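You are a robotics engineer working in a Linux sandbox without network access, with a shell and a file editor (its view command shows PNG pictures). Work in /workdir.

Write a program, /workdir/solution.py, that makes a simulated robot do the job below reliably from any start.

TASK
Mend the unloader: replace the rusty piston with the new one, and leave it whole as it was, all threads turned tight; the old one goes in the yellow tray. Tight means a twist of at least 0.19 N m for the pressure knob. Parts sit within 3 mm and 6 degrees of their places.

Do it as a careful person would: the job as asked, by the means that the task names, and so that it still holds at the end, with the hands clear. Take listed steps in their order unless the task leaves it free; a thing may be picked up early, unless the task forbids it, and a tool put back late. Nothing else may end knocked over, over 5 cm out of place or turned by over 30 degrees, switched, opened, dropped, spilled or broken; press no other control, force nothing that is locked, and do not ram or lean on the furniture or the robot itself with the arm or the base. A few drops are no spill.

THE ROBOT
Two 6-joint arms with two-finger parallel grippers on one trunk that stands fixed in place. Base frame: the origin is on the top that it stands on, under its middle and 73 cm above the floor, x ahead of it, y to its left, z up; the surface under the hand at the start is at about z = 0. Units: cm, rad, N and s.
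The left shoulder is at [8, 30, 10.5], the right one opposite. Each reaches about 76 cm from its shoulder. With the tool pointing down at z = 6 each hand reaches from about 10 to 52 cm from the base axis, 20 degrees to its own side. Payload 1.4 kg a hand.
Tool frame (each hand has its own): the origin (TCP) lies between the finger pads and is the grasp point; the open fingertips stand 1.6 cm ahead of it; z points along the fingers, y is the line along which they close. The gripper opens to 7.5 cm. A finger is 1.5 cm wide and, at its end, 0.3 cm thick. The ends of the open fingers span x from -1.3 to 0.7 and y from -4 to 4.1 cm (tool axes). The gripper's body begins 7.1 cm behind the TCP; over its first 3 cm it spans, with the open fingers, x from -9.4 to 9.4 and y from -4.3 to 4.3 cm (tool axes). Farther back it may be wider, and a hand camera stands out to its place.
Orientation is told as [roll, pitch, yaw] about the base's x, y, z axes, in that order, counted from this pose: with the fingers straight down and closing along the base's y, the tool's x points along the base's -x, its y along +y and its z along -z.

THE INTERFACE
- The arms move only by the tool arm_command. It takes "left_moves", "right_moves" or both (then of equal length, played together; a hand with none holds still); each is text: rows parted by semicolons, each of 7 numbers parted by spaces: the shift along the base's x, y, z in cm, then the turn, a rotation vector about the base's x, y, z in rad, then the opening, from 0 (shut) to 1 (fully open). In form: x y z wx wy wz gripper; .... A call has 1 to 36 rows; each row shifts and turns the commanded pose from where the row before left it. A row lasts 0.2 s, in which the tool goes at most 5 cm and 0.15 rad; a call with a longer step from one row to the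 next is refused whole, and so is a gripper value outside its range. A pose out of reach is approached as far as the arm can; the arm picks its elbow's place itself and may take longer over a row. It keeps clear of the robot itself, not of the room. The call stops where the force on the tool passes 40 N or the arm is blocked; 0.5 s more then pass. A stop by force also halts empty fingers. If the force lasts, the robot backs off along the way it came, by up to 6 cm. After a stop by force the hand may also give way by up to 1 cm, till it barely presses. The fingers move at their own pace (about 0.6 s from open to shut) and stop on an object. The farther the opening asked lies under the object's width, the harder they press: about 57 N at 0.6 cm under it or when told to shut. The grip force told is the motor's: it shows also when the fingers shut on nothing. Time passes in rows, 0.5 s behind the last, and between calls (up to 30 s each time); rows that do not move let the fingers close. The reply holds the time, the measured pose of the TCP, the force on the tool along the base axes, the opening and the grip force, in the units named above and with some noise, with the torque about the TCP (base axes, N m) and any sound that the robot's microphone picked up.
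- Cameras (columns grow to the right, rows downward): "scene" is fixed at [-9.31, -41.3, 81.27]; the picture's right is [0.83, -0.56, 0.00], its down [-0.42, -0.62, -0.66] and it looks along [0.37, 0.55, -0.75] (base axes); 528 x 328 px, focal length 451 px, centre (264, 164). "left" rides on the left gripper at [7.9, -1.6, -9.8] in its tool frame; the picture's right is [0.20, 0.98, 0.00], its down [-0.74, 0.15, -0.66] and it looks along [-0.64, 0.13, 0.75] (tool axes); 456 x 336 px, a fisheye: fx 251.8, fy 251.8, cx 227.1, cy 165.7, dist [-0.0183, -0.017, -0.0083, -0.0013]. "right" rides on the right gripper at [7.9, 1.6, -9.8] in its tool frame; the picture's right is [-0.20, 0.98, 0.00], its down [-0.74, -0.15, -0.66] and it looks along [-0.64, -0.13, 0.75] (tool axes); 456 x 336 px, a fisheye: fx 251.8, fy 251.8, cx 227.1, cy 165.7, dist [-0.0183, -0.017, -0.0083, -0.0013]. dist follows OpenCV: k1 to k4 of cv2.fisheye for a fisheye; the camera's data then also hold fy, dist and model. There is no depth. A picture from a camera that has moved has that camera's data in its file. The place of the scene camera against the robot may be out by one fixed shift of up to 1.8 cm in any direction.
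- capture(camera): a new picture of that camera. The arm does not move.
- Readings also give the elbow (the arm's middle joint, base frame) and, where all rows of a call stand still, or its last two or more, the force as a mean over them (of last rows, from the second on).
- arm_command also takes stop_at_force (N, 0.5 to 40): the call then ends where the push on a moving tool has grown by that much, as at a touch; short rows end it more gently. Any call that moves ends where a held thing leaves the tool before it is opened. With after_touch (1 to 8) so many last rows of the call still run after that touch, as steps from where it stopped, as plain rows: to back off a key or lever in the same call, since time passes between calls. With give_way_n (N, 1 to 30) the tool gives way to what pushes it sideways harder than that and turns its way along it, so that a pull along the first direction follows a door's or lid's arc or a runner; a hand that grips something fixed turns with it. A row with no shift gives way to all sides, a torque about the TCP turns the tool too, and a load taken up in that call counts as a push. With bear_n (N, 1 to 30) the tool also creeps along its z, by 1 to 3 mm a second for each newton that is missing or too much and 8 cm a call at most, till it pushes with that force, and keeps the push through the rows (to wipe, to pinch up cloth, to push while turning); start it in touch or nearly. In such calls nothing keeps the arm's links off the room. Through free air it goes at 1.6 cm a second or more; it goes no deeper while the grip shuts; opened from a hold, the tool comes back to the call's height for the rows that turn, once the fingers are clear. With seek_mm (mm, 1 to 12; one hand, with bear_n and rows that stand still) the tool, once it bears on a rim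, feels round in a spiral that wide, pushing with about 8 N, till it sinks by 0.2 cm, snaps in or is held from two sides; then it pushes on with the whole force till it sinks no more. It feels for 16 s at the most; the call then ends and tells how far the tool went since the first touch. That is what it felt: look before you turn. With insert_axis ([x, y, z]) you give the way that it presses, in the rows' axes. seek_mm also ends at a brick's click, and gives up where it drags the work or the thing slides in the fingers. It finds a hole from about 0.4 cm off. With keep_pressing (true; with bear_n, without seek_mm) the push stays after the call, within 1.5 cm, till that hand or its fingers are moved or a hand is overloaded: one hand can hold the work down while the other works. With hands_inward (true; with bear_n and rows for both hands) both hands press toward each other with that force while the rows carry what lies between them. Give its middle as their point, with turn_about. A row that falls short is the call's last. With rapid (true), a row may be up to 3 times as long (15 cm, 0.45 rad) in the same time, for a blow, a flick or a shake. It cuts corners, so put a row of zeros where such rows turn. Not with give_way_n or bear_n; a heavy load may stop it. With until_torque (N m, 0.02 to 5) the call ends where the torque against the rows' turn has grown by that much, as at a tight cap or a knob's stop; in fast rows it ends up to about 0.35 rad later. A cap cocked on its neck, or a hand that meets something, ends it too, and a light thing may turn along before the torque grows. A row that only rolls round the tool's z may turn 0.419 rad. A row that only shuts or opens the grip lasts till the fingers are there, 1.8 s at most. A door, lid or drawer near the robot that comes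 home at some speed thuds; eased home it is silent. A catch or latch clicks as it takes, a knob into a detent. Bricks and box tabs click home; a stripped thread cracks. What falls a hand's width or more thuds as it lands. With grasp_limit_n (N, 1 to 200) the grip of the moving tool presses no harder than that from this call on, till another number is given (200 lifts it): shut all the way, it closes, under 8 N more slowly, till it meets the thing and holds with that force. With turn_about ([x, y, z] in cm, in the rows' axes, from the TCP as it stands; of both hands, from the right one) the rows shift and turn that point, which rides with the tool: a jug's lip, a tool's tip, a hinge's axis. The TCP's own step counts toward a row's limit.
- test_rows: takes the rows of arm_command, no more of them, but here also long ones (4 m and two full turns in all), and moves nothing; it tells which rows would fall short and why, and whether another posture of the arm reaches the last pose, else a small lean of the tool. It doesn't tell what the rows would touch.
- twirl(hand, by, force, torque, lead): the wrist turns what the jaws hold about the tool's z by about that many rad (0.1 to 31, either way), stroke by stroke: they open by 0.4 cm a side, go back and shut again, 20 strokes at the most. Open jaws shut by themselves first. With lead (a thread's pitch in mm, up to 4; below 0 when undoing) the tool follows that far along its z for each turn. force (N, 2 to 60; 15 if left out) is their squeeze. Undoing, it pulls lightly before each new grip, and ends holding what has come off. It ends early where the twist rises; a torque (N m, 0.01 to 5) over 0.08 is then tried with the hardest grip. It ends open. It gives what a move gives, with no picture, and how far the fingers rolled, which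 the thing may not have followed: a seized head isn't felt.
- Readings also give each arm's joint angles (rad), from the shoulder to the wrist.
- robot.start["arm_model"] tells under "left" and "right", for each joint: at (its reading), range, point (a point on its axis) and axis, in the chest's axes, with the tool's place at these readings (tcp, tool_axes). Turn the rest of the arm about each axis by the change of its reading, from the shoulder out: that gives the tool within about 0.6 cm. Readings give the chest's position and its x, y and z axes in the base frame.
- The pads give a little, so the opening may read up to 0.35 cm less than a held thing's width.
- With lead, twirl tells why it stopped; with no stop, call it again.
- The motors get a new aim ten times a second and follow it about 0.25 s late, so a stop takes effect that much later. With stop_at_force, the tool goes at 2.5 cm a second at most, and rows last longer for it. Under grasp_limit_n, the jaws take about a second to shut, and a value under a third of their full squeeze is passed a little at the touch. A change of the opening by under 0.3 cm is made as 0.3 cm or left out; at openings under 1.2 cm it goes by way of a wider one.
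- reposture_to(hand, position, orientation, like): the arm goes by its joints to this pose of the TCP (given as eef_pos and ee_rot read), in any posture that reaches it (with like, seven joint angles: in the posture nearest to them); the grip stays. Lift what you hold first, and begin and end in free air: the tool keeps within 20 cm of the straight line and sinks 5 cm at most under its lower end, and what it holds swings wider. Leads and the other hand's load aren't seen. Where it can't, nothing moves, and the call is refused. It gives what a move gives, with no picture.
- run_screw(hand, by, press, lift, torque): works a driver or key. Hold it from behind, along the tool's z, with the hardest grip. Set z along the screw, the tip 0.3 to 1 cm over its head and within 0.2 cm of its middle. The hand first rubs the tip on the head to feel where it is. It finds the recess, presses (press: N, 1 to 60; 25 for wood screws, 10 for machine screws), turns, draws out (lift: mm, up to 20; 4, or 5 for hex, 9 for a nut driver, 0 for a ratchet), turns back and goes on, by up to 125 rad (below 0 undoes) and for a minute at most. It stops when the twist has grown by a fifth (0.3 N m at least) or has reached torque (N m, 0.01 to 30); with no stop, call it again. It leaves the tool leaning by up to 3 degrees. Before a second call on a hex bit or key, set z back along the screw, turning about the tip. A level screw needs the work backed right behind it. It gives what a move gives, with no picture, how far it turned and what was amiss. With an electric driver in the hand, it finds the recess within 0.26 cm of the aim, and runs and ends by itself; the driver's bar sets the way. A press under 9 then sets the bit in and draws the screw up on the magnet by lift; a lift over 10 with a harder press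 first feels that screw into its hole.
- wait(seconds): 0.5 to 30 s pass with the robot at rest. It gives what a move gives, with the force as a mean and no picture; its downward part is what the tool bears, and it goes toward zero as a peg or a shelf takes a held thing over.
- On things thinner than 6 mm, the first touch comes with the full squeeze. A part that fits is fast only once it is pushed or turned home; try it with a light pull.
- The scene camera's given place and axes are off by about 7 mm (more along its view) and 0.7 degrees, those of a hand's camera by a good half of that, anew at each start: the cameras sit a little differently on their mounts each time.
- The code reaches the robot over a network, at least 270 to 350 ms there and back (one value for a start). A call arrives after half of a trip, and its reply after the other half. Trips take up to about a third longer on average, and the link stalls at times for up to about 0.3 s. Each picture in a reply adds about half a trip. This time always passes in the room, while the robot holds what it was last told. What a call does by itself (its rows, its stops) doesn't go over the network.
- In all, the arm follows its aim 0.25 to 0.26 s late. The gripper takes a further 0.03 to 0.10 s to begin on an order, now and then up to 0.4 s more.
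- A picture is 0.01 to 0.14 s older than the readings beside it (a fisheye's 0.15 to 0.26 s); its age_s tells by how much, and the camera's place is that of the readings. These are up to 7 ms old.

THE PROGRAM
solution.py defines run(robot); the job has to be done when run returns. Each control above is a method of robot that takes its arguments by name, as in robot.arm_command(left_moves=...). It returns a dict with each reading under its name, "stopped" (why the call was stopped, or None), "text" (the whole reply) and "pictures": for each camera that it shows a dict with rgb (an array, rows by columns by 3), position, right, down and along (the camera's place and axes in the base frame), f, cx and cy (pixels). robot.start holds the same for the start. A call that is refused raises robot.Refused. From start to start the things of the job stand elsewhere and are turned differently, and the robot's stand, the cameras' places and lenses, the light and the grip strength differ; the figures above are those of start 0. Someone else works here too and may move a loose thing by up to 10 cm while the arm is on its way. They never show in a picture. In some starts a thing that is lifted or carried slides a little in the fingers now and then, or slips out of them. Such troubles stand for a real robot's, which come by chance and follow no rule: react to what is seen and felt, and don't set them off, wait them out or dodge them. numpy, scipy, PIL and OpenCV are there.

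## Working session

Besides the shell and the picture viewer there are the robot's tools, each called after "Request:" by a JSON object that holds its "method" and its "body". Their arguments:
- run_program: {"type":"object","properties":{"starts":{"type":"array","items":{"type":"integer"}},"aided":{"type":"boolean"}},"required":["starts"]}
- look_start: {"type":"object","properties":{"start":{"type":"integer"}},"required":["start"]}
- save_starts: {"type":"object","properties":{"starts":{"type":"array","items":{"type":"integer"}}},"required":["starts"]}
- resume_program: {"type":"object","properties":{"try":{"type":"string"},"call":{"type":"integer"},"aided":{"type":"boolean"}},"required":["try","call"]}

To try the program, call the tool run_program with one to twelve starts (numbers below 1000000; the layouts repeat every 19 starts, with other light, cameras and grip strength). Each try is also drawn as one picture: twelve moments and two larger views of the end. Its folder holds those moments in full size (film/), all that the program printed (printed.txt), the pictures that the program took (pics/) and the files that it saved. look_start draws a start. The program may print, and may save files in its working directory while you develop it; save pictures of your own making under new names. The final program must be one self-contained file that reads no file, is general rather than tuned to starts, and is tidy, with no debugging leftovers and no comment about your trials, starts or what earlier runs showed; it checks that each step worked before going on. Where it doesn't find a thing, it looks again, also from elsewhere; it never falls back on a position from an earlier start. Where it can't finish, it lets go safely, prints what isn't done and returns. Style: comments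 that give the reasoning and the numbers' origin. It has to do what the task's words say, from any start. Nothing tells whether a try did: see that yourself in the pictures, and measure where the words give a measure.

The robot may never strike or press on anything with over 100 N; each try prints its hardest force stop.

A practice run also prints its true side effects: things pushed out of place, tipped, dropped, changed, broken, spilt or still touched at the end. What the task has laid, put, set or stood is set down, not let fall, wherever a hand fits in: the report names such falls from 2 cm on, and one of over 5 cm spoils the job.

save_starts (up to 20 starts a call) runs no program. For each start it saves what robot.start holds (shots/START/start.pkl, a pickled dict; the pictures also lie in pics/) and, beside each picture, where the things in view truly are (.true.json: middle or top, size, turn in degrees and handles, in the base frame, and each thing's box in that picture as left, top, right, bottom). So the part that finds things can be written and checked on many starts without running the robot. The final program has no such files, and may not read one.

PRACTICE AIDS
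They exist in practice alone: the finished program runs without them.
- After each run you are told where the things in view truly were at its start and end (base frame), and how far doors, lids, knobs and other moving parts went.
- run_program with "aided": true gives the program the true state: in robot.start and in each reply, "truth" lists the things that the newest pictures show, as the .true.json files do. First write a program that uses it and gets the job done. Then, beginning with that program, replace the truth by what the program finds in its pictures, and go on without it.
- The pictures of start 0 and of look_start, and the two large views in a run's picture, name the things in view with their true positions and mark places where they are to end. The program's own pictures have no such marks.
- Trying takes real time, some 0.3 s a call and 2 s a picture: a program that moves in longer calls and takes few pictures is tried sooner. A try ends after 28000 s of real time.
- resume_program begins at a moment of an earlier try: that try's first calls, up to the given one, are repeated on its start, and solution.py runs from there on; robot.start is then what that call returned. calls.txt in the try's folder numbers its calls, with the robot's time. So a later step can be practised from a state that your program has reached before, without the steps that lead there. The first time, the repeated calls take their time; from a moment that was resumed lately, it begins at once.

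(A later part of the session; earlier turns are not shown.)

```bash
cd /workdir && cat src/50_bench.py harness.py build.py
```

```text
# ---------------------------------------------------------------------------- the bench

LEAFLET_SLOPE = 0.42  # how far its face leans back for each cm of height, at the least
OWN_HALF_WIDTH = 25.0  # the tape lines lie so far from the valve; beyond them is other work
NEIGHBOUR_HEIGHT = 7.5

Tray = namedtuple("Tray", "centre yaw")
Edge = namedtuple("Edge", "point normal")  # the leaflet's foot; the normal points into it


def box_distance(points, centre, yaw, half, top):
    local = (points - at(centre, 0.0)) @ turn(yaw * UP)
    out = np.concatenate([abs(local[..., :2]) - half, local[..., 2:] - top], -1)
    return length(np.maximum(out, 0)) + np.minimum(out.max(-1), 0)


class Bench:
    """What stands on the bench, as far as it has been seen."""

    def __init__(self, valve, parts):
        self.valve, self.parts, self.tray = valve, parts, None
        # Until it is seen, the leaflet counts as standing as near as leaves room to work.
        self.leaflet = Edge(valve.foot + 7.0 * X, X)
        self.trunk = Solid(((6.0, 0.0, 10.0), (3.5, 10.0, 90.0)), np.zeros(3), UP)
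        self.taken = []  # spots that turned out not to be bare

    def solids(self, without=None):
        return self.valve.solids() + [part.solid for part in self.parts
                                      if part.solid is not None and part is not without]

    def room(self, places):
        """How far places lie inside this job's part of the bench."""
        return np.min([(self.leaflet.point - places) @ self.leaflet.normal, places[..., 0] - 2.0,
                       OWN_HALF_WIDTH + 2.0 - abs(places[..., 1] - self.valve.foot[1]),
                       self.trunk.distance(places * [1, 1, 0] + 5 * UP)], 0)

    def to_tray(self, points):
        if self.tray is None:
            return np.full(points.shape[:-1], np.inf)
        return box_distance(points, *self.tray, TRAY_HALF, TRAY_RIM)

    def to_plate(self, points):
        return box_distance(points, self.valve.foot, self.valve.yaw, PLATE_HALF, 1.0)

    def clearance(self, points, without=None):
        """The least distance from the points to anything but the bench top."""
        leaflet = (self.leaflet.point - points) @ self.leaflet.normal + LEAFLET_SLOPE * points[:, 2]
        neighbours = np.maximum(OWN_HALF_WIDTH + 1.0 - abs(points[:, 1] - self.valve.foot[1]),
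                                points[:, 2] - NEIGHBOUR_HEIGHT)
        gaps = [solid.distance(points) for solid in self.solids(without) + [self.trunk]]
        return np.min(gaps + [0.9 * leaflet, neighbours, self.to_tray(points), self.to_plate(points)])

    def places(self, step):
        """A grid over this job's part of the bench."""
        places = self.valve.foot + grid(span(36.0, step), span(OWN_HALF_WIDTH, step))
        return places[self.room(places) > 0]

    def colour(self, view):
        """Scale the view's layers to the bench top, where enough of it shows."""
        places = self.places(1.5)
        places = places[(self.to_tray(places) > 1) & (self.to_plate(places) > 1)]
        balance(view, places[view.sees(places, self.solids())])
        return view


def balance(view, places):
    if len(places) > 20:
        columns, rows = view.project(places).astype(int).T
        view.set_colours(np.median(view.rgb[rows, columns], 0))


def find_leaflet(views, bench):
    """The straight line beyond the valve where grey bench turns into white paper, or None."""
    best, best_score = None, 12.0
    for yaw in span(0.24, 0.03):
        normal = heading(yaw)
        feet = bench.valve.foot + np.arange(5.0, 28.0, 0.2)[:, None] * X
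        points = feet[:, None] + span(15.0, 1.0)[:, None] * np.cross(UP, normal)
        scores = np.zeros(len(feet))
        for view in views:
            before, beyond = (view.value(BRIGHT, points + gap * normal) for gap in (-0.6, 0.5))
            paper = (before < 1.35) & (view.value(YELLOW, points + 0.5 * normal) < 0.45 * beyond)
            scores += (np.clip((beyond - before) / 0.4, -1, 1) * paper * view.sees(points)).sum(1)
        if scores.max() > best_score:
            best, best_score = Edge(feet[np.argmax(scores)], normal), scores.max()
    return best


def find_tray(views, bench):
    """The rectangle of the tray's size that covers the most yellow and the least bare bench."""
    step = 0.4
    xs, ys = np.arange(0.0, 60.0, step), bench.valve.foot[1] + span(OWN_HALF_WIDTH + 6, step)
    # At half its height the tray's near and far side overhang its outline alike.
    points = grid(xs, ys, [TRAY_RIM / 2]).reshape(len(xs), len(ys), 3)
    votes = np.zeros(points.shape[:2])
    for view in views:
        bright, yellowness, redness = (view.value(layer, points) for layer in (BRIGHT, YELLOW, RED))
        yellow = (yellowness > 0.55 * bright) & (bright > 0.4) & (view.value(GREEN, points) > 0)
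        bare = (abs(yellowness) + abs(redness) < 0.2) & (abs(bright - 1) < 0.35)
        votes += (1.0 * yellow - bare) * view.sees(points, bench.solids()) * (bench.room(points) > -3)
    votes = np.clip(votes, -1, 1).astype(np.float32)
    # The tape lines and the valve's brass cannot fill a third of the rectangle.
    best, best_score = None, 0.35
    window = grid(span(9.2, step), span(9.2, step))
    for yaw in np.arange(0, np.pi, 0.07):
        shape = box_distance(window, np.zeros(3), yaw, np.add(TRAY_HALF, 0.3), 1.0) < 0
        shape = shape.reshape(round(np.sqrt(len(window))), -1) / shape.sum()
        scores = cv2.filter2D(votes, -1, shape, borderType=cv2.BORDER_CONSTANT)
        if scores.max() > best_score:
            best, best_score = Tray(at(points.reshape(-1, 3)[np.argmax(scores)], 0.0), yaw), scores.max()
    return best


def is_bare(view, spot, radius, solids):
    return True


def find_part(view, part, bench, near, radius):
    return None


def find_load(view, part, solid, tool_axes):
    return solid

# ======================= practice harness (never part of the final file) =======================
import pickle as _pk, contextlib as _cl, traceback as _tb, time as _tm, json as _js
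np.set_printoptions(suppress=True,precision=2,linewidth=200)
_NAMES={'knob':'pressure knob','spring':'blue spring','guide':'piston guide','rusty piston':'rusty piston','new piston':'new piston'}
class _H: log=[]; truth={}; seen={}; job=None; t=0; valve=None; views=[]; n=0
class _Proxy:
    def __init__(s,r,replay=None):
        s.r=r; s.Refused=getattr(r,'Refused',Exception); s.replay=replay or []; s.start=s.replay.pop(0)[2] if replay else r.start
        _H.log.append(('start',{},s.start)); s.note(s.start)
    def note(s,o):
        if o.get('truth') is not None and o.get('pictures'):
            _H.seen={t['name']:t for t in o['truth'] if not(t['name']=='leaflet' and abs(t['centre'][1])>25)}; _H.truth.update(_H.seen)
            if _H.valve is None and 'pressure knob' in _H.seen: _H.valve=at(_H.seen['pressure knob']['centre'],0)
    def __getattr__(s,name):
        def call(**kw):
            o=s.replay.pop(0)[2] if s.replay else getattr(s.r,name)(**kw)
            _H.n+=1; _H.log.append((name,kw,o)); s.note(o); _H.t=o.get('time',_H.t)
            if name=='arm_command':
                k='left' if 'left_moves' in kw else 'right'; rows=kw[k+'_moves'].split(';')
                a=_H.job and [a for a in _H.job.arms if a.side==k][0]
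                extra=[x for x in o if 'out of reach' in x or 'sound' in x or 'heard' in x or 'microphone' in x]
                print(f'   #{_H.n} t{o["time"]} {k[0]} n{len(rows)} {o[k+"_eef_pos"]} {o[k+"_ee_rot"]} F{o[k+"_force"]} Tz{o[k+"_wrist_torque"][2]} op{o[k+"_opening"]}',('!! '+str(o['stopped'])) if o['stopped'] else '',('!! '+str([(x,o[x]) for x in extra])) if extra else '')
            return o
        return call
def _to_world(p): return np.array(p,float)-_H.valve+_H.job.bench.valve.foot
def _true(part,seen=True):
    t=(_H.seen if seen else _H.truth).get(_NAMES[part.name])
    return None if t is None else (_to_world(t['centre']),t['tilt'])
def _mid(s): return s.foot+s.sections[-1][2]/2*s.axis
def _wrap(cls,name,after=None):
    f=getattr(cls,name)
    def g(*a,**k):
        nm=' '.join(getattr(x,'name',getattr(x,'side','')) for x in a[1:] if isinstance(x,(Part,Arm)))
        if after is None: print(f'> {name} {nm} #{_H.n} t{_H.t}')
        r=f(*a,**k)
        if after: after(r,*a)
        return r
    setattr(cls,name,g)
def _after_look(v,job,*a):
    v.index=_H.n; arm=a[0] if a else None
    _H.views.append(dict(n=_H.n,eye=v.eye.copy(),axes=v.axes.copy(),mount=v.mount,opening=v.opening,side=arm and arm.side,tool=arm and arm.tool(),
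        load=arm and arm.load and (arm.load.sections,arm.load.foot,arm.load.axis),
        parts=[(p.name,p.place,p.solid and (p.solid.foot,p.solid.axis)) for p in job.parts],
        bench=job.bench and dict(valve=(job.bench.valve.foot,job.bench.valve.yaw),tray=job.bench.tray and tuple(job.bench.tray),leaflet=tuple(job.bench.leaflet))))
    if arm is not None and arm.load is not None and _H.valve is not None:
        p=[p for p in job.parts if p.place=='hand'][0]; t=_true(p)
        if t: print(f'  HELD {p.name} #{_H.n} true-believed (tool axes)',(t[0]-_mid(arm.held()))@arm.tool()[1],'tilt',t[1],'believed',round(np.degrees(np.arccos(min(1,arm.held().axis[2]))),1))
def _after_valve(v,job,arm):
    d=_H.views[-1]; print('  VALVEFIX',v.eye-d['eye']); d['eye']=v.eye.copy(); d['tool']=arm.tool()
def _after_cal(r,job,arm): print('  CAL',arm.side,len(arm.sightings),'of',len(r),'dq',np.degrees(arm.offsets),'shift',arm.shift,'mount',arm.mount[0]-arm.told_mount[0])
def _after_survey(r,job):
    b=job.bench; print('  BENCH valve',b.valve.foot,round(b.valve.yaw,2),'main',job.main.side,'leaflet',b.leaflet.point,b.leaflet.normal,'tray',b.tray and (b.tray.centre,round(np.degrees(b.tray.yaw))))
    if _H.valve is not None:
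        L=_H.truth.get('leaflet'); T=_H.truth.get('scrap')
        if L: n=heading(np.radians(L['yaw']+90)); print('  LEAFLET err',round((b.leaflet.point-(_to_world(L['centre'])-9.65*n))@n,1),L['yaw']+90,round(np.degrees(np.arcsin(b.leaflet.normal[1]))))
        if T and b.tray: print('  TRAY err',(b.tray.centre-_to_world(T['top']))[:2],(np.degrees(b.tray.yaw)-T['yaw']+90)%180-90)
for _n in 'take park scrap insert unscrew screw_on set_down lower_in wiggle tighten survey rest'.split(): 
    if hasattr(Job,_n): _wrap(Job,_n)
_wrap(Job,'look',_after_look); _wrap(Job,'scene',_after_look); _wrap(Job,'look_at_valve',_after_valve); _wrap(Job,'calibrate',_after_cal); _wrap(Job,'survey',_after_survey)
if 'stub' in MODE:
    def find_part(view,part,bench,near,radius):
        t=_true(part)
        if t is None: return None
        print('  PART',part.name,t[0]-at(near,t[0][2]),t[1]); return part.placed(at(t[0],0.4 if part.place=='tray' else 0))
    def _fp(job,*a): return job.new.placed(at(_true(job.new,False)[0],0))
    Job.first_piston=_fp
    def find_load(view,part,solid,axes):
        t=_true(part)
        if t is None: return solid
        d=t[0]-_mid(solid)
        return solid if length(d)<.25 else part.placed(solid.foot+d,solid.axis)
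_init=Job.__init__
def _i(s,r): _H.job=None; _init(s,r); _H.job=s
Job.__init__=_i
_run=run
def run(robot):
    replay=None
    for m in MODE:
        if m.startswith('replay='): f,n=m[7:].split(':'); replay=_pk.load(open(f'/workdir/{f}/log.pkl','rb'))['log'][:int(n)+1]
    with open('out.txt','w',buffering=1) as h, _cl.redirect_stdout(h):
        t0=_tm.process_time()
        try: _run(_Proxy(robot,replay)); print('END')
        except Exception: print('CRASH',_tb.format_exc())
        finally:
            print('cpu',round(_tm.process_time()-t0),'t',_H.t,'calls',_H.n)
            _pk.dump(dict(log=_H.log,views=_H.views,valve=_H.valve),open('log.pkl','wb'))
    print([l.strip()[:150] for l in open('out.txt') if not l.startswith((' ','>'))][-3:])
import glob,sys
src=''.join(open(f).read() for f in sorted(glob.glob('/workdir/src/*.py')))
open('/workdir/sol.py','w').write(src)
if len(sys.argv)>1:
    if sys.argv[1]=='final': open('/workdir/solution.py','w').write(src)
    else: open('/workdir/solution.py','w').write(src+f'\nMODE={sys.argv[1:]!r}\n'+open('/workdir/harness.py').read())
```

```bash
cd /workdir && cat src/60_job.py
```

```text
# ------------------------------------------------------------------------------ the job

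TRANSIT = 7.0  # nothing travels lower, since the knob (6 cm) may have been moved into the way
TIGHT = 0.5  # N m read at the wrist: the 0.19 asked for, plus the joint's friction, plus margin


class Job:
    def __init__(self, robot):
        self.robot = robot
        self.arms = [Arm(robot, "left"), Arm(robot, "right")]
        self.knob, self.spring, self.guide, self.old, self.new = self.parts = make_parts()
        self.bench = self.main = self.helper = self.out = None

    def mend(self):
        self.survey()
        for part in (self.knob, self.spring, self.guide):
            self.take(self.main, part)
            self.park(self.main, part)
        self.take(self.main, self.old)
        self.scrap(self.main, self.old)
        for part in (self.new, self.guide, self.spring, self.knob):
            self.take(self.main, part)
            self.insert(self.main, part)
        self.rest(self.main)

    # --- getting about

    def rest_pose(self, arm):
        """Folded up in front of its own shoulder, out of the other arm's way."""
        return Pose(at(arm.base + [15.0, 3.0 * np.sign(arm.base[1]), 0.0], 16.0), 0.0)

    def rest(self, arm):
        if self.bench is None or self.out is not arm:
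            arm.follow(arm.path(arm.pose(), self.rest_pose(arm), step=3.5))
        else:
            self.travel(arm, self.rest_pose(arm))
            self.out = None

    def route(self, arm, goal):
        """Up, across and down to the goal, as low as is clear of everything; or None."""
        here = arm.pose()
        lowest = TRANSIT + here.point[2] - arm.skin(here._replace(tilt=np.zeros(3)))[:, 2].min()
        for height in np.arange(max(lowest, min(here.point[2], goal.point[2])), 24.0, 1.0):
            up, over = (pose._replace(point=at(pose.point, max(height, pose.point[2]))) for pose in (here, goal))
            probes = arm.path(up, over, step=1.0)
            if probes is None:
                return None
            opening = max(arm.opening, arm.grip)
            if all(self.bench.clearance(arm.skin(pose, opening)) > 1.2 for pose in probes[1:] or probes):
                legs = [arm.path(here, up, step=1.5), arm.path(up, over), arm.path(over, goal, step=1.5)]
                # A row of standstill at each corner keeps the lagging arm from cutting it.
                return None if None in legs else [pose for leg in legs for pose in leg + leg[-1:]]
        return None

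    def travel(self, arm, goal):
        if self.out not in (None, arm):
            self.rest(self.out)
        self.out = arm
        for _ in range(3):
            poses = self.route(arm, goal)
            if poses is None:
                raise Failed(f"the {arm.side} hand has no clear way to {np.round(goal.point, 1)}")
            arm.trim *= 0.5  # most of it was friction, which the next move changes
            if arm.follow(poses):
                return
        raise Failed(f"the {arm.side} hand is stopped on its way to {np.round(goal.point, 1)}")

    def straight(self, arm, goal, step=1.0):
        """A slow, short move along a line that the caller knows to be free."""
        poses = arm.path(arm.pose(), goal, step)
        if poses is None:
            raise Failed(f"the {arm.side} hand cannot reach {np.round(goal.point, 1)}")
        arm.follow(poses)

    def choose_spin(self, arm, point, rise, opening, part):
        """The turn of the hand at a point that is clearest of other things and lets it rise
        straight up; None if the hand does not reach the point or does not fit there."""
        now, best, best_score = arm.pose().spin, None, -np.inf
        for spin in span(1.8, 0.15):
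            pose = Pose(point, spin)
            raised = arm.leaned(Pose(point + rise * UP, spin), 0.25) if arm.slack(pose) > 0.05 else None
            if raised is None:
                continue
            position, axes = arm.tool_at(pose)
            # The camera's line of sight to the fingers must be free as well.
            sight = np.linspace(0.45, 1.0, 8)[:, None] * arm.mount[0]
            gap = self.bench.clearance(
                position + np.vstack([hand_points(opening), sight]) @ axes.T, without=part)
            limit = 0.2 if part.place == "valve" or apart(point, self.bench.valve.foot) < 1 else 2.0
            score = min(gap, limit) - 12 * length(raised.tilt) - 0.15 * abs(spin - now) - 0.1 * abs(spin)
            if (gap > 0.4 or limit < 1) and score > best_score:
                best, best_score = spin, score
        return best

    # --- looking

    def look(self, arm):
        return self.bench.colour(arm.look())

    def scene(self):
        view = View(self.robot.capture(camera="scene")["pictures"]["scene"])
        if self.bench is not None:
            return self.bench.colour(view)
        places = grid(np.arange(10.0, 36.0), span(20.0, 1.0))
        balance(view, places[view.sees(places)])
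        return view

    def survey(self):
        """Find the valve, calibrate both arms on it, and find the leaflet and the tray."""
        scenes = [self.scene()]
        for arm in self.arms:
            arm.grip = FULL_OPENING
            self.rest(arm)
        scenes.append(self.scene())
        valve = find_valve(scenes[1], self.knob) or find_valve(scenes[0], self.knob)
        if valve is None:
            raise Failed("the valve is nowhere to be seen")
        self.bench = Bench(valve, self.parts)
        self.knob.solid = self.knob.placed(at(valve.foot, KNOB_SEAT))
        self.main, self.helper = sorted(self.arms, key=lambda arm: apart(arm.base, valve.foot))
        views = self.calibrate(self.helper) + self.calibrate(self.main)
        self.bench.trunk.foot = at(self.main.tool()[0] - self.main.read[0], 0.0)
        self.bench.leaflet = find_leaflet(views + scenes, self.bench) or self.bench.leaflet
        self.bench.tray = find_tray(views + scenes, self.bench)
        self.new.solid = self.first_piston(views, scenes)

    def first_piston(self, views, scenes):
        return None

    def calibrate(self, arm):
        """Look at the valve from all round and fit the arm's model to what it shows."""
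        valve, looks, sharp = self.bench.valve, [], None
        # The first look is from well clear, as the valve's place may be 3 cm off until then.
        for swing, back, height in ((0.0, 9.0, 16.0), (0.8, 7.0, 13.8), (1.6, 2.5, 13.8), (0.0, 1.0, 13.8),
                                    (-1.6, 2.5, 13.8), (-0.8, 7.0, 13.8)):
            yaw = arm.bearing(valve.foot) + swing
            point = at(valve.foot - back * heading(yaw), height)
            pose = arm.leaned(Pose(point, yaw - arm.bearing(point)), 0.5 if looks else 0.8)
            if pose is None or self.route(arm, pose) is None:
                continue
            self.travel(arm, pose)
            view = self.look(arm)
            looks.append((view, arm.read))
            # In the mean of the pictures the fingers stay sharp and all else blurs.
            sharp = copy(view)
            sharp.rgb = np.mean([view.rgb for view, _ in looks], 0)
            self.bench.colour(sharp)
            arm.mount = measure_mount(sharp, arm.told_mount) or arm.mount
            if anchor_on_knob(arm.placed(view, arm.tool()), valve, self.bench.solids()):
                information = sight_valve(view, valve, self.bench.solids(), (1.0, 0.1), with_disc=True)
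                if information is not None:
                    arm.note_sighting(view, information)
                    arm.calibrate(valve)
        if arm is self.main and len(arm.sightings) < 3:
            raise Failed("the valve does not show well enough to steer by")
        now, views = arm.read, []
        for view, arm.read in looks:
            views.append(arm.placed(view, arm.tool()))
        arm.read = now
        return views

    def look_at_valve(self, arm):
        """Look, and take the arm's last bit of error here out by the valve's plate."""
        view = self.look(arm)
        solids = self.bench.solids() + ([] if arm.load is None else [arm.held()])
        eye, axes = view.eye, view.axes
        if sight_valve(view, self.bench.valve, solids, (0.2, 0.003)) is not None:
            top = at(self.bench.valve.foot, 7.0)
            arm.shift = arm.shift + top - (eye + axes @ view.axes.T @ (top - view.eye))
        return arm.placed(view, arm.tool())

    def measure_load(self, arm, part, view):
        position, axes = arm.tool()
        solid = find_load(view, part, arm.held(), axes)
        arm.load = part.placed((solid.foot - position) @ axes, solid.axis @ axes)

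    # --- taking

    def take(self, arm, part):
        if part.place == "valve":
            self.take_from_valve(arm, part)
        else:
            self.take_from_bench(arm, part)

    def open_for(self, part):
        """An opening that leaves 1.3 cm on each side of the part's widest place."""
        return min(2 * max(radius for radius, _, _ in part.sections) + 2.6, FULL_OPENING)

    def grasp(self, arm, part):
        """Shut the fingers on a part. True if the grip reads its width."""
        arm.set_grip(0.0)
        if abs(arm.opening - part.width) > 0.22:
            return False
        position, axes = arm.tool()
        # The fingers centre the part between them and square it to their pads.
        foot, axis = (part.solid.foot - position) @ axes, part.solid.axis @ axes
        arm.load = part.placed(foot * [1, 0, 1], unit(axis * [1, 0, 1]))
        part.place, part.solid = "hand", None
        return True

    def take_from_valve(self, arm, part):
        foot = self.bench.valve.foot
        if part is not self.knob:
            part.solid = part.placed(at(foot, part.seat))
        point = part.solid.foot + part.hold * UP
        spin = -1.7 if part is self.knob else self.choose_spin(
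            arm, point, part.clear - part.seat + 0.3, self.open_for(part), part)
        arm.grip = self.open_for(part)
        self.travel(arm, Pose(at(foot, part.solid.foot[2] + part.height + FINGERTIP + 1.0), spin))
        self.look_at_valve(arm)
        if part is self.knob:
            self.unscrew(arm)
        else:
            pose = Pose(point, spin)
            self.straight(arm, pose)
            arm.settle(pose, 0.1)
            self.look_at_valve(arm)
            arm.settle(pose, 0.1)
            if not self.grasp(arm, part):
                raise Failed(f"the grip reads {arm.opening} on the {part.name}")
            self.look(arm)
        below = {self.knob: self.spring, self.spring: self.guide, self.guide: self.old}.get(part)
        if below is not None:
            below.solid = below.placed(at(foot, below.seat))
            self.old.solid = self.old.placed(at(foot, self.old.seat))
        self.straight(arm, Pose(at(foot, part.clear + 0.8), arm.pose().spin), 0.5)
        self.measure_load(arm, part, self.look_at_valve(arm))

    def take_from_bench(self, arm, part):
        for _ in range(4):
            point = part.solid.foot + part.hold * UP
            spin = self.choose_spin(arm, point, 1.0, self.open_for(part), part)
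            if spin is None:
                raise Failed(f"the {part.name} is out of reach")
            arm.grip = self.open_for(part)
            self.travel(arm, Pose(at(point, max(part.height + FINGERTIP + 1.5, 7.0)), spin))
            solid = find_part(self.look(arm), part, self.bench, point, 12.0)
            if solid is None:
                raise Failed(f"the {part.name} is not there")
            part.solid = solid
            if apart(solid.foot, point) > 1.0:
                continue
            pose = Pose(solid.foot + part.hold * UP, spin)
            self.straight(arm, pose._replace(point=at(pose.point, arm.pose().point[2])))
            self.straight(arm, pose)
            arm.settle(pose, 0.15)
            solid = find_part(self.look(arm), part, self.bench, point, 12.0)
            if solid is None:
                raise Failed(f"the {part.name} is not there")
            part.solid = solid
            if apart(solid.foot, pose.point) > 1.0:
                continue
            arm.settle(Pose(solid.foot + part.hold * UP, spin), 0.12)
            if not self.grasp(arm, part):
                raise Failed(f"the grip reads {arm.opening} on the {part.name}")
            self.look(arm)
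            self.straight(arm, Pose(arm.pose().point + 3.0 * UP, spin))
            self.measure_load(arm, part, self.look(arm))
            return
        raise Failed(f"the {part.name} is not there")

    # --- putting down

    def press_down(self, arm, pose, lowest, steer_above=-np.inf):
        """Go down from a pose in steps till something holds the tip up; gives the pose asked last.

        The arm is a spring of about 3.5 N a cm, so a step or two too many press with 2 N.
        """
        height = arm.pose().point[2]
        while height > lowest:
            pose = pose._replace(point=pose.point - 0.4 * UP)
            arm.follow([pose])
            height, before = arm.pose().point[2], height
            if before - height < 0.14 and height - pose.point[2] > 0.45:
                break
            if height > steer_above:
                arm.trim += 0.6 * arm.error(pose) * [1, 1, 0, 1, 1, 1]
        return pose

    def let_go(self, arm, part, place):
        """Take the load off the arm, so that it does not spring, and open the fingers."""
        pose = arm.pose()
        arm.trim *= 0.5
        arm.follow([pose._replace(point=pose.point - 0.1 * UP)])
        part.place, part.solid, arm.load = place, arm.held(), None
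        arm.set_grip(self.open_for(part))

    def set_down(self, arm, part, spot, spin, place):
        floor = spot[2]
        pose = Pose(spot + 0.7 * UP, spin)
        self.straight(arm, pose)
        self.press_down(arm, pose, floor - 0.8)
        self.let_go(arm, part, place)
        part.solid = part.placed(at(part.solid.foot, floor))
        pose = arm.pose()
        self.straight(arm, Pose(at(pose.point, floor + part.height + FINGERTIP + 1.5), pose.spin))
        part.solid = find_part(self.look(arm), part, self.bench, part.solid.foot, 3.0) or part.solid

    def parking_spots(self, arm):
        """Free spots, the best first: clear of all else, and near the valve and the arm."""
        bench = self.bench
        spots = bench.places(1.5)
        gaps = [bench.room(spots) - 4.5, bench.to_tray(spots) - 3.0, bench.to_plate(spots) - 3.5,
                apart(spots, bench.valve.foot) - 8.0]
        gaps += [apart(spots, part.solid.foot) - 5.0 for part in self.parts if part.solid is not None]
        gaps += [apart(spots, spot) - 4.0 for spot in bench.taken]
        gap = np.min(gaps, 0)
        score = (np.minimum(gap, 2.5) - 0.2 * apart(spots, bench.valve.foot)
                 - 0.25 * np.maximum(abs(apart(spots, arm.base) - 29.0) - 9.0, 0))
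        order = np.argsort(-score)
        return spots[order[gap[order] > 0]]

    def park(self, arm, part):
        for spot in self.parking_spots(arm)[:40]:
            spin = self.choose_spin(arm, spot, 1.0, self.open_for(part), part)
            if spin is None:
                continue
            self.travel(arm, Pose(at(spot, TRANSIT), spin))
            view = self.look(arm)
            self.measure_load(arm, part, view)
            if is_bare(view, spot, 3.0, [arm.held()]):
                return self.set_down(arm, part, spot, spin, "bench")
            self.bench.taken.append(spot)
        raise Failed(f"there is no free spot for the {part.name}")

    def scrap(self, arm, part):
        for _ in range(4):
            tray = self.bench.tray
            spots = tray.centre + grid(span(2.0, 1.0), span(3.5, 1.0), [TRAY_FLOOR]) @ turn(tray.yaw * UP).T
            for spot in spots[np.argsort(apart(spots, tray.centre))]:
                spin = self.choose_spin(arm, spot, 1.0, self.open_for(part), part)
                if spin is not None:
                    break
            else:
                raise Failed("the tray is out of reach")
            self.travel(arm, Pose(at(spot, TRANSIT), spin))
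            view = self.look(arm)
            self.measure_load(arm, part, view)
            self.bench.tray = find_tray([view], self.bench) or tray
            if box_distance(spot, *self.bench.tray, TRAY_HALF, 9.0) < -2.3:
                return self.set_down(arm, part, spot, spin, "tray")
        raise Failed("the tray is not there")

    # --- fitting

    def wiggle(self, arm, pose, radius):
        """Circle round a pose that presses lightly. True if the part sank."""
        height = arm.pose().point[2]
        ring = radius * heading(np.linspace(0, 2.25 * np.pi, 10))
        arm.follow([pose._replace(point=pose.point + offset) for offset in ring] + [pose])
        return arm.pose().point[2] < height - 0.2

    def lower_in(self, arm, part, pose):
        """Lower a part that hangs over the valve. True if it came down to its seat."""
        for _ in range(4):
            pose = self.press_down(arm, pose, part.seat - 0.8, steer_above=part.entry - 0.2)
            near_seat = arm.pose().point[2] < part.seat + 0.22
            # Friction swallows some 1.5 mm of each circle.
            if not any(self.wiggle(arm, pose, radius) for radius in ((0.3,) if near_seat else (0.3, 0.45, 0.6))):
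                break
        return abs(arm.pose().point[2] - part.seat) < 0.3

    def insert(self, arm, part):
        foot = self.bench.valve.foot
        spin = 1.7 if part is self.knob else self.choose_spin(
            arm, at(foot, part.seat), part.clear - part.seat + 0.6, self.open_for(part), part)
        hover = Pose(at(foot, part.clear + 0.7), spin)
        self.travel(arm, hover)
        for _ in range(4):
            for _ in range(2):
                self.measure_load(arm, part, self.look_at_valve(arm))
                arm.settle(arm.leaned(hover, 0.5), 0.08)
            pose = Pose(at(foot, part.entry + 0.7), spin)
            if part.clear > part.entry + 1.0:
                self.straight(arm, pose, 0.4)
            else:
                pose = hover
            if self.lower_in(arm, part, pose):
                break
            self.straight(arm, hover, 0.5)
        else:
            raise Failed(f"the {part.name} does not go in")
        if part is self.knob:
            self.screw_on(arm)
        else:
            self.let_go(arm, part, "valve")
            part.solid = part.placed(at(foot, part.seat))
        self.look_at_valve(arm)
        self.straight(arm, Pose(at(foot, part.solid.foot[2] + part.height + FINGERTIP + 1.0), arm.pose().spin))
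        self.look_at_valve(arm)

    # --- the knob

    def stroke_range(self, arm):
        """The least and the most spin that the wrist allows round the knob."""
        point = at(self.bench.valve.foot, KNOB_SEAT + self.knob.hold + 1.0)
        spins = [spin for spin in span(2.2, 0.05) if arm.leaned(Pose(point, spin), 0.04) is not None]
        return spins[0] + 0.1, spins[-1] - 0.1

    def grip_knob(self, arm, spin, risen):
        """Swing the open hand round the knob, which has risen so far, and take hold of it."""
        knob = self.knob
        knob.solid = knob.placed(at(self.bench.valve.foot, KNOB_SEAT + risen))
        pose = Pose(knob.solid.foot + knob.hold * UP, spin)
        arm.follow(arm.path(arm.pose(), pose, step=1.0, angle=0.3), rapid=True)
        arm.settle(pose, 0.15, tries=2)
        if not self.grasp(arm, knob):
            raise Failed(f"the grip reads {arm.opening} on the knob")

    def free_knob(self, arm):
        self.knob.place, self.knob.solid, arm.load = "valve", arm.held(), None
        arm.set_grip(FULL_OPENING)

    def unscrew(self, arm):
        low, high = self.stroke_range(arm)
        risen = 0.0
        for _ in range(14):
            self.grip_knob(arm, low, risen)
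            start = arm.pose()
            rise = min((high - low) / (2 * np.pi) * THREAD_PITCH, THREAD_TRAVEL - risen)
            end = Pose(start.point + rise * UP, high)
            arm.follow(arm.path(start, end))
            height = arm.pose().point[2]
            # A pull of about 3 N lifts it once it has left the thread.
            arm.follow(arm.path(end, end._replace(point=end.point + 0.9 * UP), step=0.45))
            if arm.pose().point[2] > height + 0.4:
                return
            risen += rise
            self.free_knob(arm)
        raise Failed("the knob does not come off")

    def screw_on(self, arm):
        low, high = self.stroke_range(arm)
        risen = THREAD_TRAVEL
        for stroke in range(14):
            if stroke:
                self.grip_knob(arm, high, risen)
            start = arm.pose()
            # It is pressed down lightly, so that the thread takes.
            end = Pose(start.point - 0.5 * UP, low)
            start = start._replace(point=end.point)
            whole = arm.follow([start] + arm.path(start, end), until_torque=0.25)
            risen = max(risen - (start.spin - arm.pose().spin) / (2 * np.pi) * THREAD_PITCH, 0.0)
            if not whole and self.tighten(arm, low):
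                self.let_go(arm, self.knob, "valve")
                self.knob.solid = self.knob.placed(at(self.bench.valve.foot, KNOB_SEAT))
                return
            self.free_knob(arm)
        raise Failed("the knob does not get tight")

    def tighten(self, arm, low):
        """Turn on in small steps. True once the wrist holds the twist, twice running."""
        pose, firm = arm.pose(), 0
        while pose.spin > low and firm < 2:
            pose = pose._replace(spin=pose.spin - 0.04)
            arm.follow([pose], rest=2)
            firm = firm + 1 if arm.twist > TIGHT else 0
        return firm == 2


def run(robot):
    job = Job(robot)
    job.mend()
```

```bash
cd /workdir && grep -v '^   #' runs/020_start0/out.txt | cut -c1-190 | head -150; grep -c '!!' runs/020_start0/out.txt; grep '!!' runs/020_start0/out.txt | cut -c1-220 | head -20
```

```text
> survey  #0 t0
> rest left #1 t0
> rest right #2 t2.4
  CAL right 6 of 6 dq [ 0.76  0.1  -0.15  0.06  1.75  1.78] shift [-0.34 -0.33 -0.29] mount [-0.37  0.02  0.06]
> rest right #16 t31.8
  CAL left 6 of 6 dq [-0.43  0.37  0.12 -0.08 -0.75  4.42] shift [-0.56 -0.14  0.07] mount [ 0.25 -0.66 -0.11]
  BENCH valve [29.12  1.64  0.  ] 0.0 main left leaflet [45.92  1.64  0.  ] [1. 0. 0.] tray (array([15.6 , -2.33,  0.  ]), 168)
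  LEAFLET err 0.3 0.0 0
  TRAY err [-0.32 -0.37] 1.4495917684620565
> take left knob #29 t63.5
  VALVEFIX [-0.08  0.04 -0.1 ]
> unscrew left #31 t68.6
  HELD knob #71 true-believed (tool axes) [-0.37 -0.11 -0.18] tilt 0 believed 0.5
  VALVEFIX [0.11 0.06 0.1 ]
> park left knob #71 t178.8
  HELD knob #73 true-believed (tool axes) [ 0.04  0.05 -0.03] tilt 0 believed 0.3
> set_down left knob #73 t182.6
  PART knob [ 0.01 -0.03  0.  ] 0
> take left spring #82 t193.8
  VALVEFIX [-0.05 -0.08  0.04]
  VALVEFIX [ 0.06  0.06 -0.05]
  HELD spring #94 true-believed (tool axes) [-0.03 -0.09  0.  ] tilt 0 believed 0.2
  HELD spring #96 true-believed (tool axes) [ 0.07 -0.04 -0.01] tilt 0 believed 0.7
  VALVEFIX [0.06 0.02 0.01]
> park left spring #96 t209.9
  HELD spring #98 true-believed (tool axes) [ 0.25  0.02 -0.17] tilt 1 believed 0.3
> set_down left spring #98 t213.5
  PART spring [0.15 0.04 0.  ] 0
> take left guide #106 t223.2
  VALVEFIX [0.05 0.05 0.03]
  VALVEFIX [-0.    0.05 -0.03]
  HELD guide #113 true-believed (tool axes) [-0.02 -0.04 -0.06] tilt 0 believed 0.1
  HELD guide #115 true-believed (tool axes) [ 0.11 -0.01  0.04] tilt 1 believed 0.5
  VALVEFIX [-0.07 -0.08 -0.02]
> park left guide #115 t234.0
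  HELD guide #117 true-believed (tool axes) [ 0.12 -0.02 -0.24] tilt 0 believed 0.1
> set_down left guide #117 t237.7
  PART guide [0.28 0.12 0.  ] 0
> take left rusty piston #126 t248.1
  VALVEFIX [0.03 0.04 0.02]
  VALVEFIX [ 0.02 -0.02 -0.01]
  HELD rusty piston #135 true-believed (tool axes) [-0.04  0.03  0.01] tilt 0 believed 0.1
  HELD rusty piston #137 true-believed (tool axes) [-0.05 -0.    0.03] tilt 0 believed 0.1
  VALVEFIX [-0.01  0.05 -0.04]
> scrap left rusty piston #137 t261.6
  HELD rusty piston #139 true-believed (tool axes) [ 0.02 -0.01  0.2 ] tilt 1 believed 0.5
> set_down left rusty piston #139 t265.2
  PART rusty piston [-0.1   0.07  0.  ] 0
> take left new piston #147 t274.4
  PART new piston [0. 0. 0.] 0
  PART new piston [0. 0. 0.] 0
  HELD new piston #155 true-believed (tool axes) [-0.04 -0.06 -0.01] tilt 0 believed 0.2
  HELD new piston #157 true-believed (tool axes) [ 0.01 -0.06  0.04] tilt 1 believed 1.3
> insert left new piston #157 t286.6
  HELD new piston #159 true-believed (tool axes) [ 0.03 -0.06  0.13] tilt 1 believed 0.8
  VALVEFIX [-0.02 -0.07  0.05]
  HELD new piston #165 true-believed (tool axes) [0.08 0.11 0.15] tilt 0 believed 0.2
  VALVEFIX [-0.1  -0.06  0.01]
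> lower_in left new piston #169 t300.3
> wiggle left #179 t310.3
  VALVEFIX [ 0.11  0.11 -0.  ]
  VALVEFIX [-0.03 -0.07  0.03]
> take left guide #185 t317.4
  PART guide [0. 0. 0.] 0
  PART guide [0. 0. 0.] 0
  HELD guide #193 true-believed (tool axes) [-0.03 -0.1  -0.02] tilt 0 believed 0.2
  HELD guide #195 true-believed (tool axes) [-0.12 -0.06  0.07] tilt 0 believed 0.6
> insert left guide #195 t329.6
  HELD guide #197 true-believed (tool axes) [-0.12  0.05  0.24] tilt 0 believed 0.5
  VALVEFIX [ 0.04  0.06 -0.03]
  HELD guide #199 true-believed (tool axes) [-0.04 -0.02  0.13] tilt 0 believed 0.3
  VALVEFIX [-0.01 -0.02  0.03]
> lower_in left guide #199 t335.5
> wiggle left #208 t345.0
  VALVEFIX [-0.04 -0.01 -0.02]
  VALVEFIX [ 0.03 -0.   -0.03]
> take left spring #214 t352.3
  PART spring [0. 0. 0.] 0
  PART spring [0. 0. 0.] 0
  HELD spring #222 true-believed (tool axes) [-0.04 -0.08  0.02] tilt 0 believed 0.1
  HELD spring #224 true-believed (tool axes) [ 0.07 -0.07  0.04] tilt 0 believed 0.4
> insert left spring #224 t363.9
  HELD spring #226 true-believed (tool axes) [-0.03 -0.01  0.17] tilt 1 believed 0.4
  VALVEFIX [0.01 0.04 0.03]
  HELD spring #228 true-believed (tool axes) [-0.04 -0.04  0.19] tilt 1 believed 0.3
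  VALVEFIX [ 0.02 -0.03 -0.01]
> lower_in left spring #228 t369.5
> wiggle left #233 t375.0
  VALVEFIX [-0.01  0.03  0.01]
  VALVEFIX [-0.04 -0.02  0.  ]
> take left knob #239 t382.3
  PART knob [0. 0. 0.] 0
  PART knob [0. 0. 0.] 0
  HELD knob #247 true-believed (tool axes) [ 0.02 -0.03  0.02] tilt 0 believed 0.2
  HELD knob #249 true-believed (tool axes) [ 0.   -0.07  0.  ] tilt 3 believed 0.6
> insert left knob #249 t395.0
  HELD knob #251 true-believed (tool axes) [0.14 0.03 0.03] tilt 3 believed 0.2
  VALVEFIX [-0.1  -0.11  0.01]
  HELD knob #253 true-believed (tool axes) [0.01 0.04 0.01] tilt 3 believed 0.2
  VALVEFIX [-0.01 -0.01  0.01]
> lower_in left knob #254 t404.3
> wiggle left #259 t409.3
> screw_on left #260 t412.4
> tighten left #261 t414.6
> tighten left #343 t532.3
> tighten left #449 t693.4
> tighten left #534 t815.2
> tighten left #639 t964.9
CRASH Traceback (most recent call last):
  File "solution.py", line 1501, in run
    try: _run(_Proxy(robot,replay)); print('END')
         ~~~~^^^^^^^^^^^^^^^^^^^^^^
  File "solution.py", line 1416, in run
    job.mend()
    ~~~~~~~~^^
  File "solution.py", line 976, in mend
    self.insert(self.main, part)
    ~~~~~~~~~~~^^^^^^^^^^^^^^^^^
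  File "solution.py", line 1454, in g
    r=f(*a,**k)
  File "solution.py", line 1337, in insert
    self.screw_on(arm)
    ~~~~~~~~~~~~~^^^^^
  File "solution.py", line 1454, in g
    r=f(*a,**k)
  File "solution.py", line 1395, in screw_on
    whole = arm.follow([start] + arm.path(start, end), until_torque=0.25)
  File "solution.py", line 795, in follow
    return self.send(rows + [np.zeros(6)] * rest, **options)
           ~~~~~~~~~^^^^^^^^^^^^^^^^^^^^^^^^^^^^^^^^^^^^^^^^
  File "solution.py", line 780, in send
    raise Lost("it slipped out of the fingers")
<run_path>.Lost: it slipped out of the fingers

cpu 11 t 1129.0 calls 747
6
   #261 t414.6 l n29 [29.58, 1.96, 7.57] [-0.01, -0.017, 0.166] F[1.3, -1.4, 0.9] Tz-0.07 op4.42 !! stopped in row 7 (left hand): the torque grew by the amount asked; the commanded pose is now the measured one 
   #343 t532.3 l n32 [29.41, 1.96, 7.78] [-0.012, -0.003, 0.99] F[0.7, -1.6, 1.6] Tz-0.03 op4.42 !! stopped in row 4 (left hand): the torque grew by the amount asked; the commanded pose is now the measured one 
   #449 t693.4 l n32 [29.46, 1.93, 7.41] [-0.012, -0.014, 0.328] F[0.8, -0.2, 1.1] Tz-0.03 op4.4 !! stopped in row 8 (left hand): the torque grew by the amount asked; the commanded pose is now the measured one 
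   #534 t815.2 l n32 [29.23, 1.75, 7.46] [-0.017, 0.005, 1.104] F[1.1, -0.1, 0.3] Tz0.0 op4.42 !! stopped in row 3 (left hand): the torque grew by the amount asked; the commanded pose is now the measured one 
   #639 t964.9 l n32 [29.3, 1.79, 7.44] [-0.018, 0.002, 1.063] F[0.0, -0.5, 0.9] Tz-0.03 op4.4 !! stopped in row 4 (left hand): the torque grew by the amount asked; the commanded pose is now the measured one 
   #747 t1129.0 l n32 [32.31, 0.22, 7.46] [0.005, -0.15, -0.618] F[1.8, 1.5, -0.2] Tz0.06 op0.0 !! stopped in row 15 (left hand): the held thing left the tool; the commanded pose is now the measured one 
```

```bash
cd /workdir && grep -n '#25[4-9] \|#26[0-4] \|#33[5-9] \|#34[0-5] \|#44[3-9] \|#45[0-1] ' runs/020_start0/out.txt | cut -c1-150; echo; grep '#7[0-4][0-9] ' runs/020_start0/out.txt | cut -c1-130 | awk 'NR%3==0 || NR>38'; echo; grep '!!\|^> ' runs/020_start1/out.txt | tail -22 | cut -c1-170
```

```text
288:   #254 t404.3 l n11 [29.6, 2.16, 8.83] [-0.007, -0.014, 0.723] F[3.2, -3.1, 1.6] Tz0.04 op4.4  
289:> lower_in left knob #254 t404.3
290:   #255 t405.3 l n1 [29.61, 2.15, 8.53] [-0.007, -0.015, 0.723] F[0.0, -0.8, 0.9] Tz0.0 op4.4  
291:   #256 t406.3 l n1 [29.49, 2.06, 8.22] [-0.007, -0.016, 0.721] F[0.0, -0.8, -0.2] Tz-0.04 op4.4  
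292:   #257 t407.3 l n1 [29.47, 2.03, 7.82] [-0.009, -0.014, 0.73] F[1.0, -0.1, 0.3] Tz-0.01 op4.4  
293:   #258 t408.3 l n1 [29.37, 1.94, 7.54] [-0.009, -0.012, 0.728] F[0.2, 1.3, 3.3] Tz-0.04 op4.4  
294:   #259 t409.3 l n1 [29.4, 1.97, 7.54] [-0.009, -0.012, 0.73] F[1.2, 0.2, 6.1] Tz0.0 op4.4  
295:> wiggle left #259 t409.3
296:   #260 t412.4 l n11 [29.41, 1.97, 7.55] [-0.014, -0.009, 0.73] F[1.4, -0.1, 4.5] Tz0.03 op4.4  
297:> screw_on left #260 t412.4
298:   #261 t414.6 l n29 [29.58, 1.96, 7.57] [-0.01, -0.017, 0.166] F[1.3, -1.4, 0.9] Tz-0.07 op4.42 !! stopped in row 7 (left hand): the torque grew 
299:> tighten left #261 t414.6
300:   #262 t416.0 l n3 [29.56, 1.98, 7.54] [-0.016, -0.022, 0.15] F[2.6, -4.3, 3.4] Tz0.06 op4.42  
301:   #263 t417.4 l n3 [29.59, 1.98, 7.53] [-0.016, -0.03, 0.113] F[3.0, -2.9, 4.0] Tz0.05 op4.42  
302:   #264 t418.8 l n3 [29.57, 1.96, 7.54] [-0.016, -0.033, 0.068] F[-0.6, -1.4, 2.5] Tz0.06 op4.42  
373:   #335 t518.8 l n3 [29.66, 1.23, 7.67] [0.028, 0.014, -2.785] F[-0.3, -0.1, 2.0] Tz0.03 op4.42  
374:   #336 t520.1 l n3 [29.67, 1.26, 7.63] [0.026, 0.016, -2.822] F[0.4, -0.9, 3.4] Tz0.01 op4.42  
375:   #337 t521.5 l n3 [29.66, 1.28, 7.62] [0.026, 0.017, -2.866] F[0.1, -0.5, 1.9] Tz0.02 op4.42  
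376:   #338 t523.0 l n3 [29.64, 1.27, 7.62] [0.024, 0.019, -2.904] F[-0.6, -0.7, 2.7] Tz0.01 op4.42  
377:   #339 t524.1 l n1 [29.52, 1.44, 7.36] [0.021, 0.018, -2.91] F[-0.8, 0.8, 0.8] Tz0.01 op7.5  
378:   #340 t527.9 l n14 [29.03, 2.16, 7.06] [-0.007, -0.014, 1.133] F[-2.7, 3.8, -2.2] Tz-0.05 op7.5  
379:   #341 t528.9 l n1 [29.38, 1.84, 7.75] [-0.019, -0.009, 1.126] F[-2.0, 2.8, -1.1] Tz-0.02 op7.5  
380:   #342 t530.8 l n1 [29.35, 1.92, 7.77] [-0.012, -0.007, 1.127] F[-1.8, 0.7, -0.5] Tz0.05 op4.42  
381:   #343 t532.3 l n32 [29.41, 1.96, 7.78] [-0.012, -0.003, 0.99] F[0.7, -1.6, 1.6] Tz-0.03 op4.42 !! stopped in row 4 (left hand): the torque grew 
382:> tighten left #343 t532.3
383:   #344 t533.8 l n3 [29.43, 1.98, 7.77] [-0.012, -0.003, 0.958] F[-0.7, 0.9, -1.3] Tz0.02 op4.42  
384:   #345 t535.1 l n3 [29.44, 1.99, 7.77] [-0.014, -0.004, 0.92] F[-0.6, -0.2, -1.4] Tz0.03 op4.42  
482:   #443 t674.8 l n1 [29.36, 1.76, 7.66] [-0.012, -0.01, 1.126] F[1.1, -0.4, 0.5] Tz-0.02 op7.5  
483:   #444 t676.5 l n1 [29.25, 1.81, 7.63] [-0.009, -0.011, 1.129] F[2.4, -1.8, 1.1] Tz-0.03 op4.4  
484:   #445 t683.8 l n32 [29.59, 1.17, 7.73] [0.016, 0.012, -2.873] F[0.9, -0.3, 3.4] Tz0.05 op4.4  
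485:   #446 t685.0 l n1 [29.64, 1.25, 7.52] [0.011, 0.01, -2.877] F[-1.0, -0.4, 0.8] Tz-0.05 op7.5  
486:   #447 t688.6 l n14 [29.26, 1.81, 7.49] [-0.011, -0.007, 1.126] F[-0.2, 3.2, -0.8] Tz-0.04 op7.5  
487:   #448 t690.3 l n1 [29.25, 1.8, 7.45] [-0.011, -0.007, 1.126] F[1.1, -1.5, 0.6] Tz-0.03 op4.4  
488:   #449 t693.4 l n32 [29.46, 1.93, 7.41] [-0.012, -0.014, 0.328] F[0.8, -0.2, 1.1] Tz-0.03 op4.4 !! stopped in row 8 (left hand): the torque grew 
489:> tighten left #449 t693.4
490:   #450 t694.8 l n3 [29.43, 1.91, 7.41] [-0.012, -0.016, 0.297] F[-0.7, 2.5, 0.6] Tz0.03 op4.4  
491:   #451 t696.2 l n3 [29.45, 1.91, 7.42] [-0.009, -0.016, 0.25] F[-0.6, 0.7, 1.1] Tz0.05 op4.4  

   #702 t1053.5 l n3 [29.89, 1.62, 7.58] [0.007, -0.04, -1.434] F[0.9, -0.4, 0.0] Tz-0.01 op4.4  
   #705 t1057.8 l n3 [29.89, 1.58, 7.6] [0.009, -0.04, -1.553] F[0.1, 0.2, -0.2] Tz-0.02 op4.4  
   #708 t1062.0 l n3 [29.9, 1.53, 7.61] [0.014, -0.043, -1.681] F[1.6, -2.5, 0.8] Tz0.05 op4.4  
   #711 t1066.1 l n3 [29.87, 1.49, 7.6] [0.017, -0.043, -1.8] F[1.1, 0.8, 1.0] Tz0.03 op4.4  
   #714 t1070.3 l n3 [29.88, 1.44, 7.62] [0.02, -0.042, -1.925] F[2.9, -1.7, 1.4] Tz0.06 op4.4  
   #717 t1074.5 l n3 [29.86, 1.39, 7.63] [0.019, -0.038, -2.04] F[3.4, -1.5, 1.9] Tz0.09 op4.4  
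   #720 t1078.8 l n3 [29.84, 1.33, 7.62] [0.019, -0.037, -2.159] F[2.9, -2.1, 1.7] Tz0.0 op4.4  
   #723 t1083.0 l n3 [29.82, 1.3, 7.61] [0.024, -0.038, -2.276] F[2.0, -1.8, 0.9] Tz0.08 op4.4  
   #726 t1087.2 l n3 [29.78, 1.28, 7.6] [0.028, -0.035, -2.403] F[4.8, -4.8, 2.6] Tz0.08 op4.4  
   #729 t1091.4 l n3 [29.77, 1.27, 7.58] [0.033, -0.028, -2.534] F[4.4, -4.6, 2.0] Tz0.05 op4.4  
   #732 t1095.7 l n3 [29.77, 1.29, 7.55] [0.035, -0.019, -2.648] F[2.1, -2.4, 1.0] Tz0.07 op4.42  
   #735 t1099.9 l n3 [29.74, 1.28, 7.55] [0.033, -0.01, -2.772] F[3.0, -3.6, 1.9] Tz0.09 op4.42  
   #738 t1104.1 l n3 [29.75, 1.3, 7.53] [0.03, 0.0, -2.895] F[1.8, -3.0, 1.7] Tz0.06 op4.42  
   #739 t1105.3 l n1 [29.75, 1.35, 7.51] [0.033, 0.0, -2.894] F[0.1, -2.0, -0.4] Tz0.0 op7.5  
   #740 t1108.9 l n14 [29.46, 1.99, 7.51] [-0.014, -0.005, 1.135] F[2.8, -1.5, 0.7] Tz-0.03 op7.5  
   #741 t1109.9 l n1 [29.36, 1.94, 7.48] [-0.012, -0.005, 1.133] F[0.5, -1.7, -0.6] Tz-0.02 op7.5  
   #742 t1111.6 l n1 [29.3, 1.97, 7.49] [-0.009, -0.009, 1.133] F[-0.2, 0.6, -0.5] Tz0.0 op4.4  
   #743 t1118.8 l n32 [29.97, 1.36, 7.51] [0.031, 0.012, -2.778] F[2.0, -1.0, 1.8] Tz0.89 op4.42  
   #744 t1120.0 l n1 [29.59, 1.21, 7.29] [0.017, 0.009, -2.859] F[-0.6, 1.6, -0.6] Tz0.02 op7.5  
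   #745 t1123.7 l n14 [29.44, 1.8, 7.36] [-0.009, -0.012, 1.135] F[-1.3, 1.0, 0.0] Tz0.01 op7.5  
   #746 t1125.4 l n1 [29.26, 1.84, 7.35] [-0.005, -0.01, 1.134] F[1.2, -0.3, -0.1] Tz0.01 op4.4  
   #747 t1129.0 l n32 [32.31, 0.22, 7.46] [0.005, -0.15, -0.618] F[1.8, 1.5, -0.2] Tz0.06 op0.0 !! stopped in row 15 (left hand): 

> lower_in left new piston #156 t290.2
> wiggle left #166 t301.4
> take left guide #172 t308.5
> insert left guide #182 t320.9
> lower_in left guide #188 t328.8
> wiggle left #198 t339.4
> take left spring #204 t346.6
> insert left spring #214 t358.5
> lower_in left spring #224 t371.0
> wiggle left #230 t377.1
> take left knob #236 t384.6
> insert left knob #246 t397.3
> lower_in left knob #254 t410.0
> wiggle left #260 t416.2
> screw_on left #261 t419.2
   #275 t464.0 l n33 [34.25, 1.19, 7.88] [-0.042, 0.047, 1.231] F[0.7, -0.1, 0.5] Tz-0.04 op4.43 !! stopped in row 3 (left hand): the torque grew by the amount asked; the
> tighten left #275 t464.0
   #386 t634.2 l n33 [34.34, 1.33, 7.75] [-0.045, 0.058, 1.199] F[1.3, -1.2, 1.4] Tz-0.03 op4.4 !! stopped in row 3 (left hand): the torque grew by the amount asked; the 
> tighten left #386 t634.2
   #493 t792.1 l n33 [34.26, 1.14, 7.67] [-0.068, -0.019, 0.124] F[1.5, -1.4, 0.6] Tz-0.01 op4.4 !! stopped in row 11 (left hand): the torque grew by the amount asked; th
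> tighten left #493 t792.1
> rest left #501 t801.3
```

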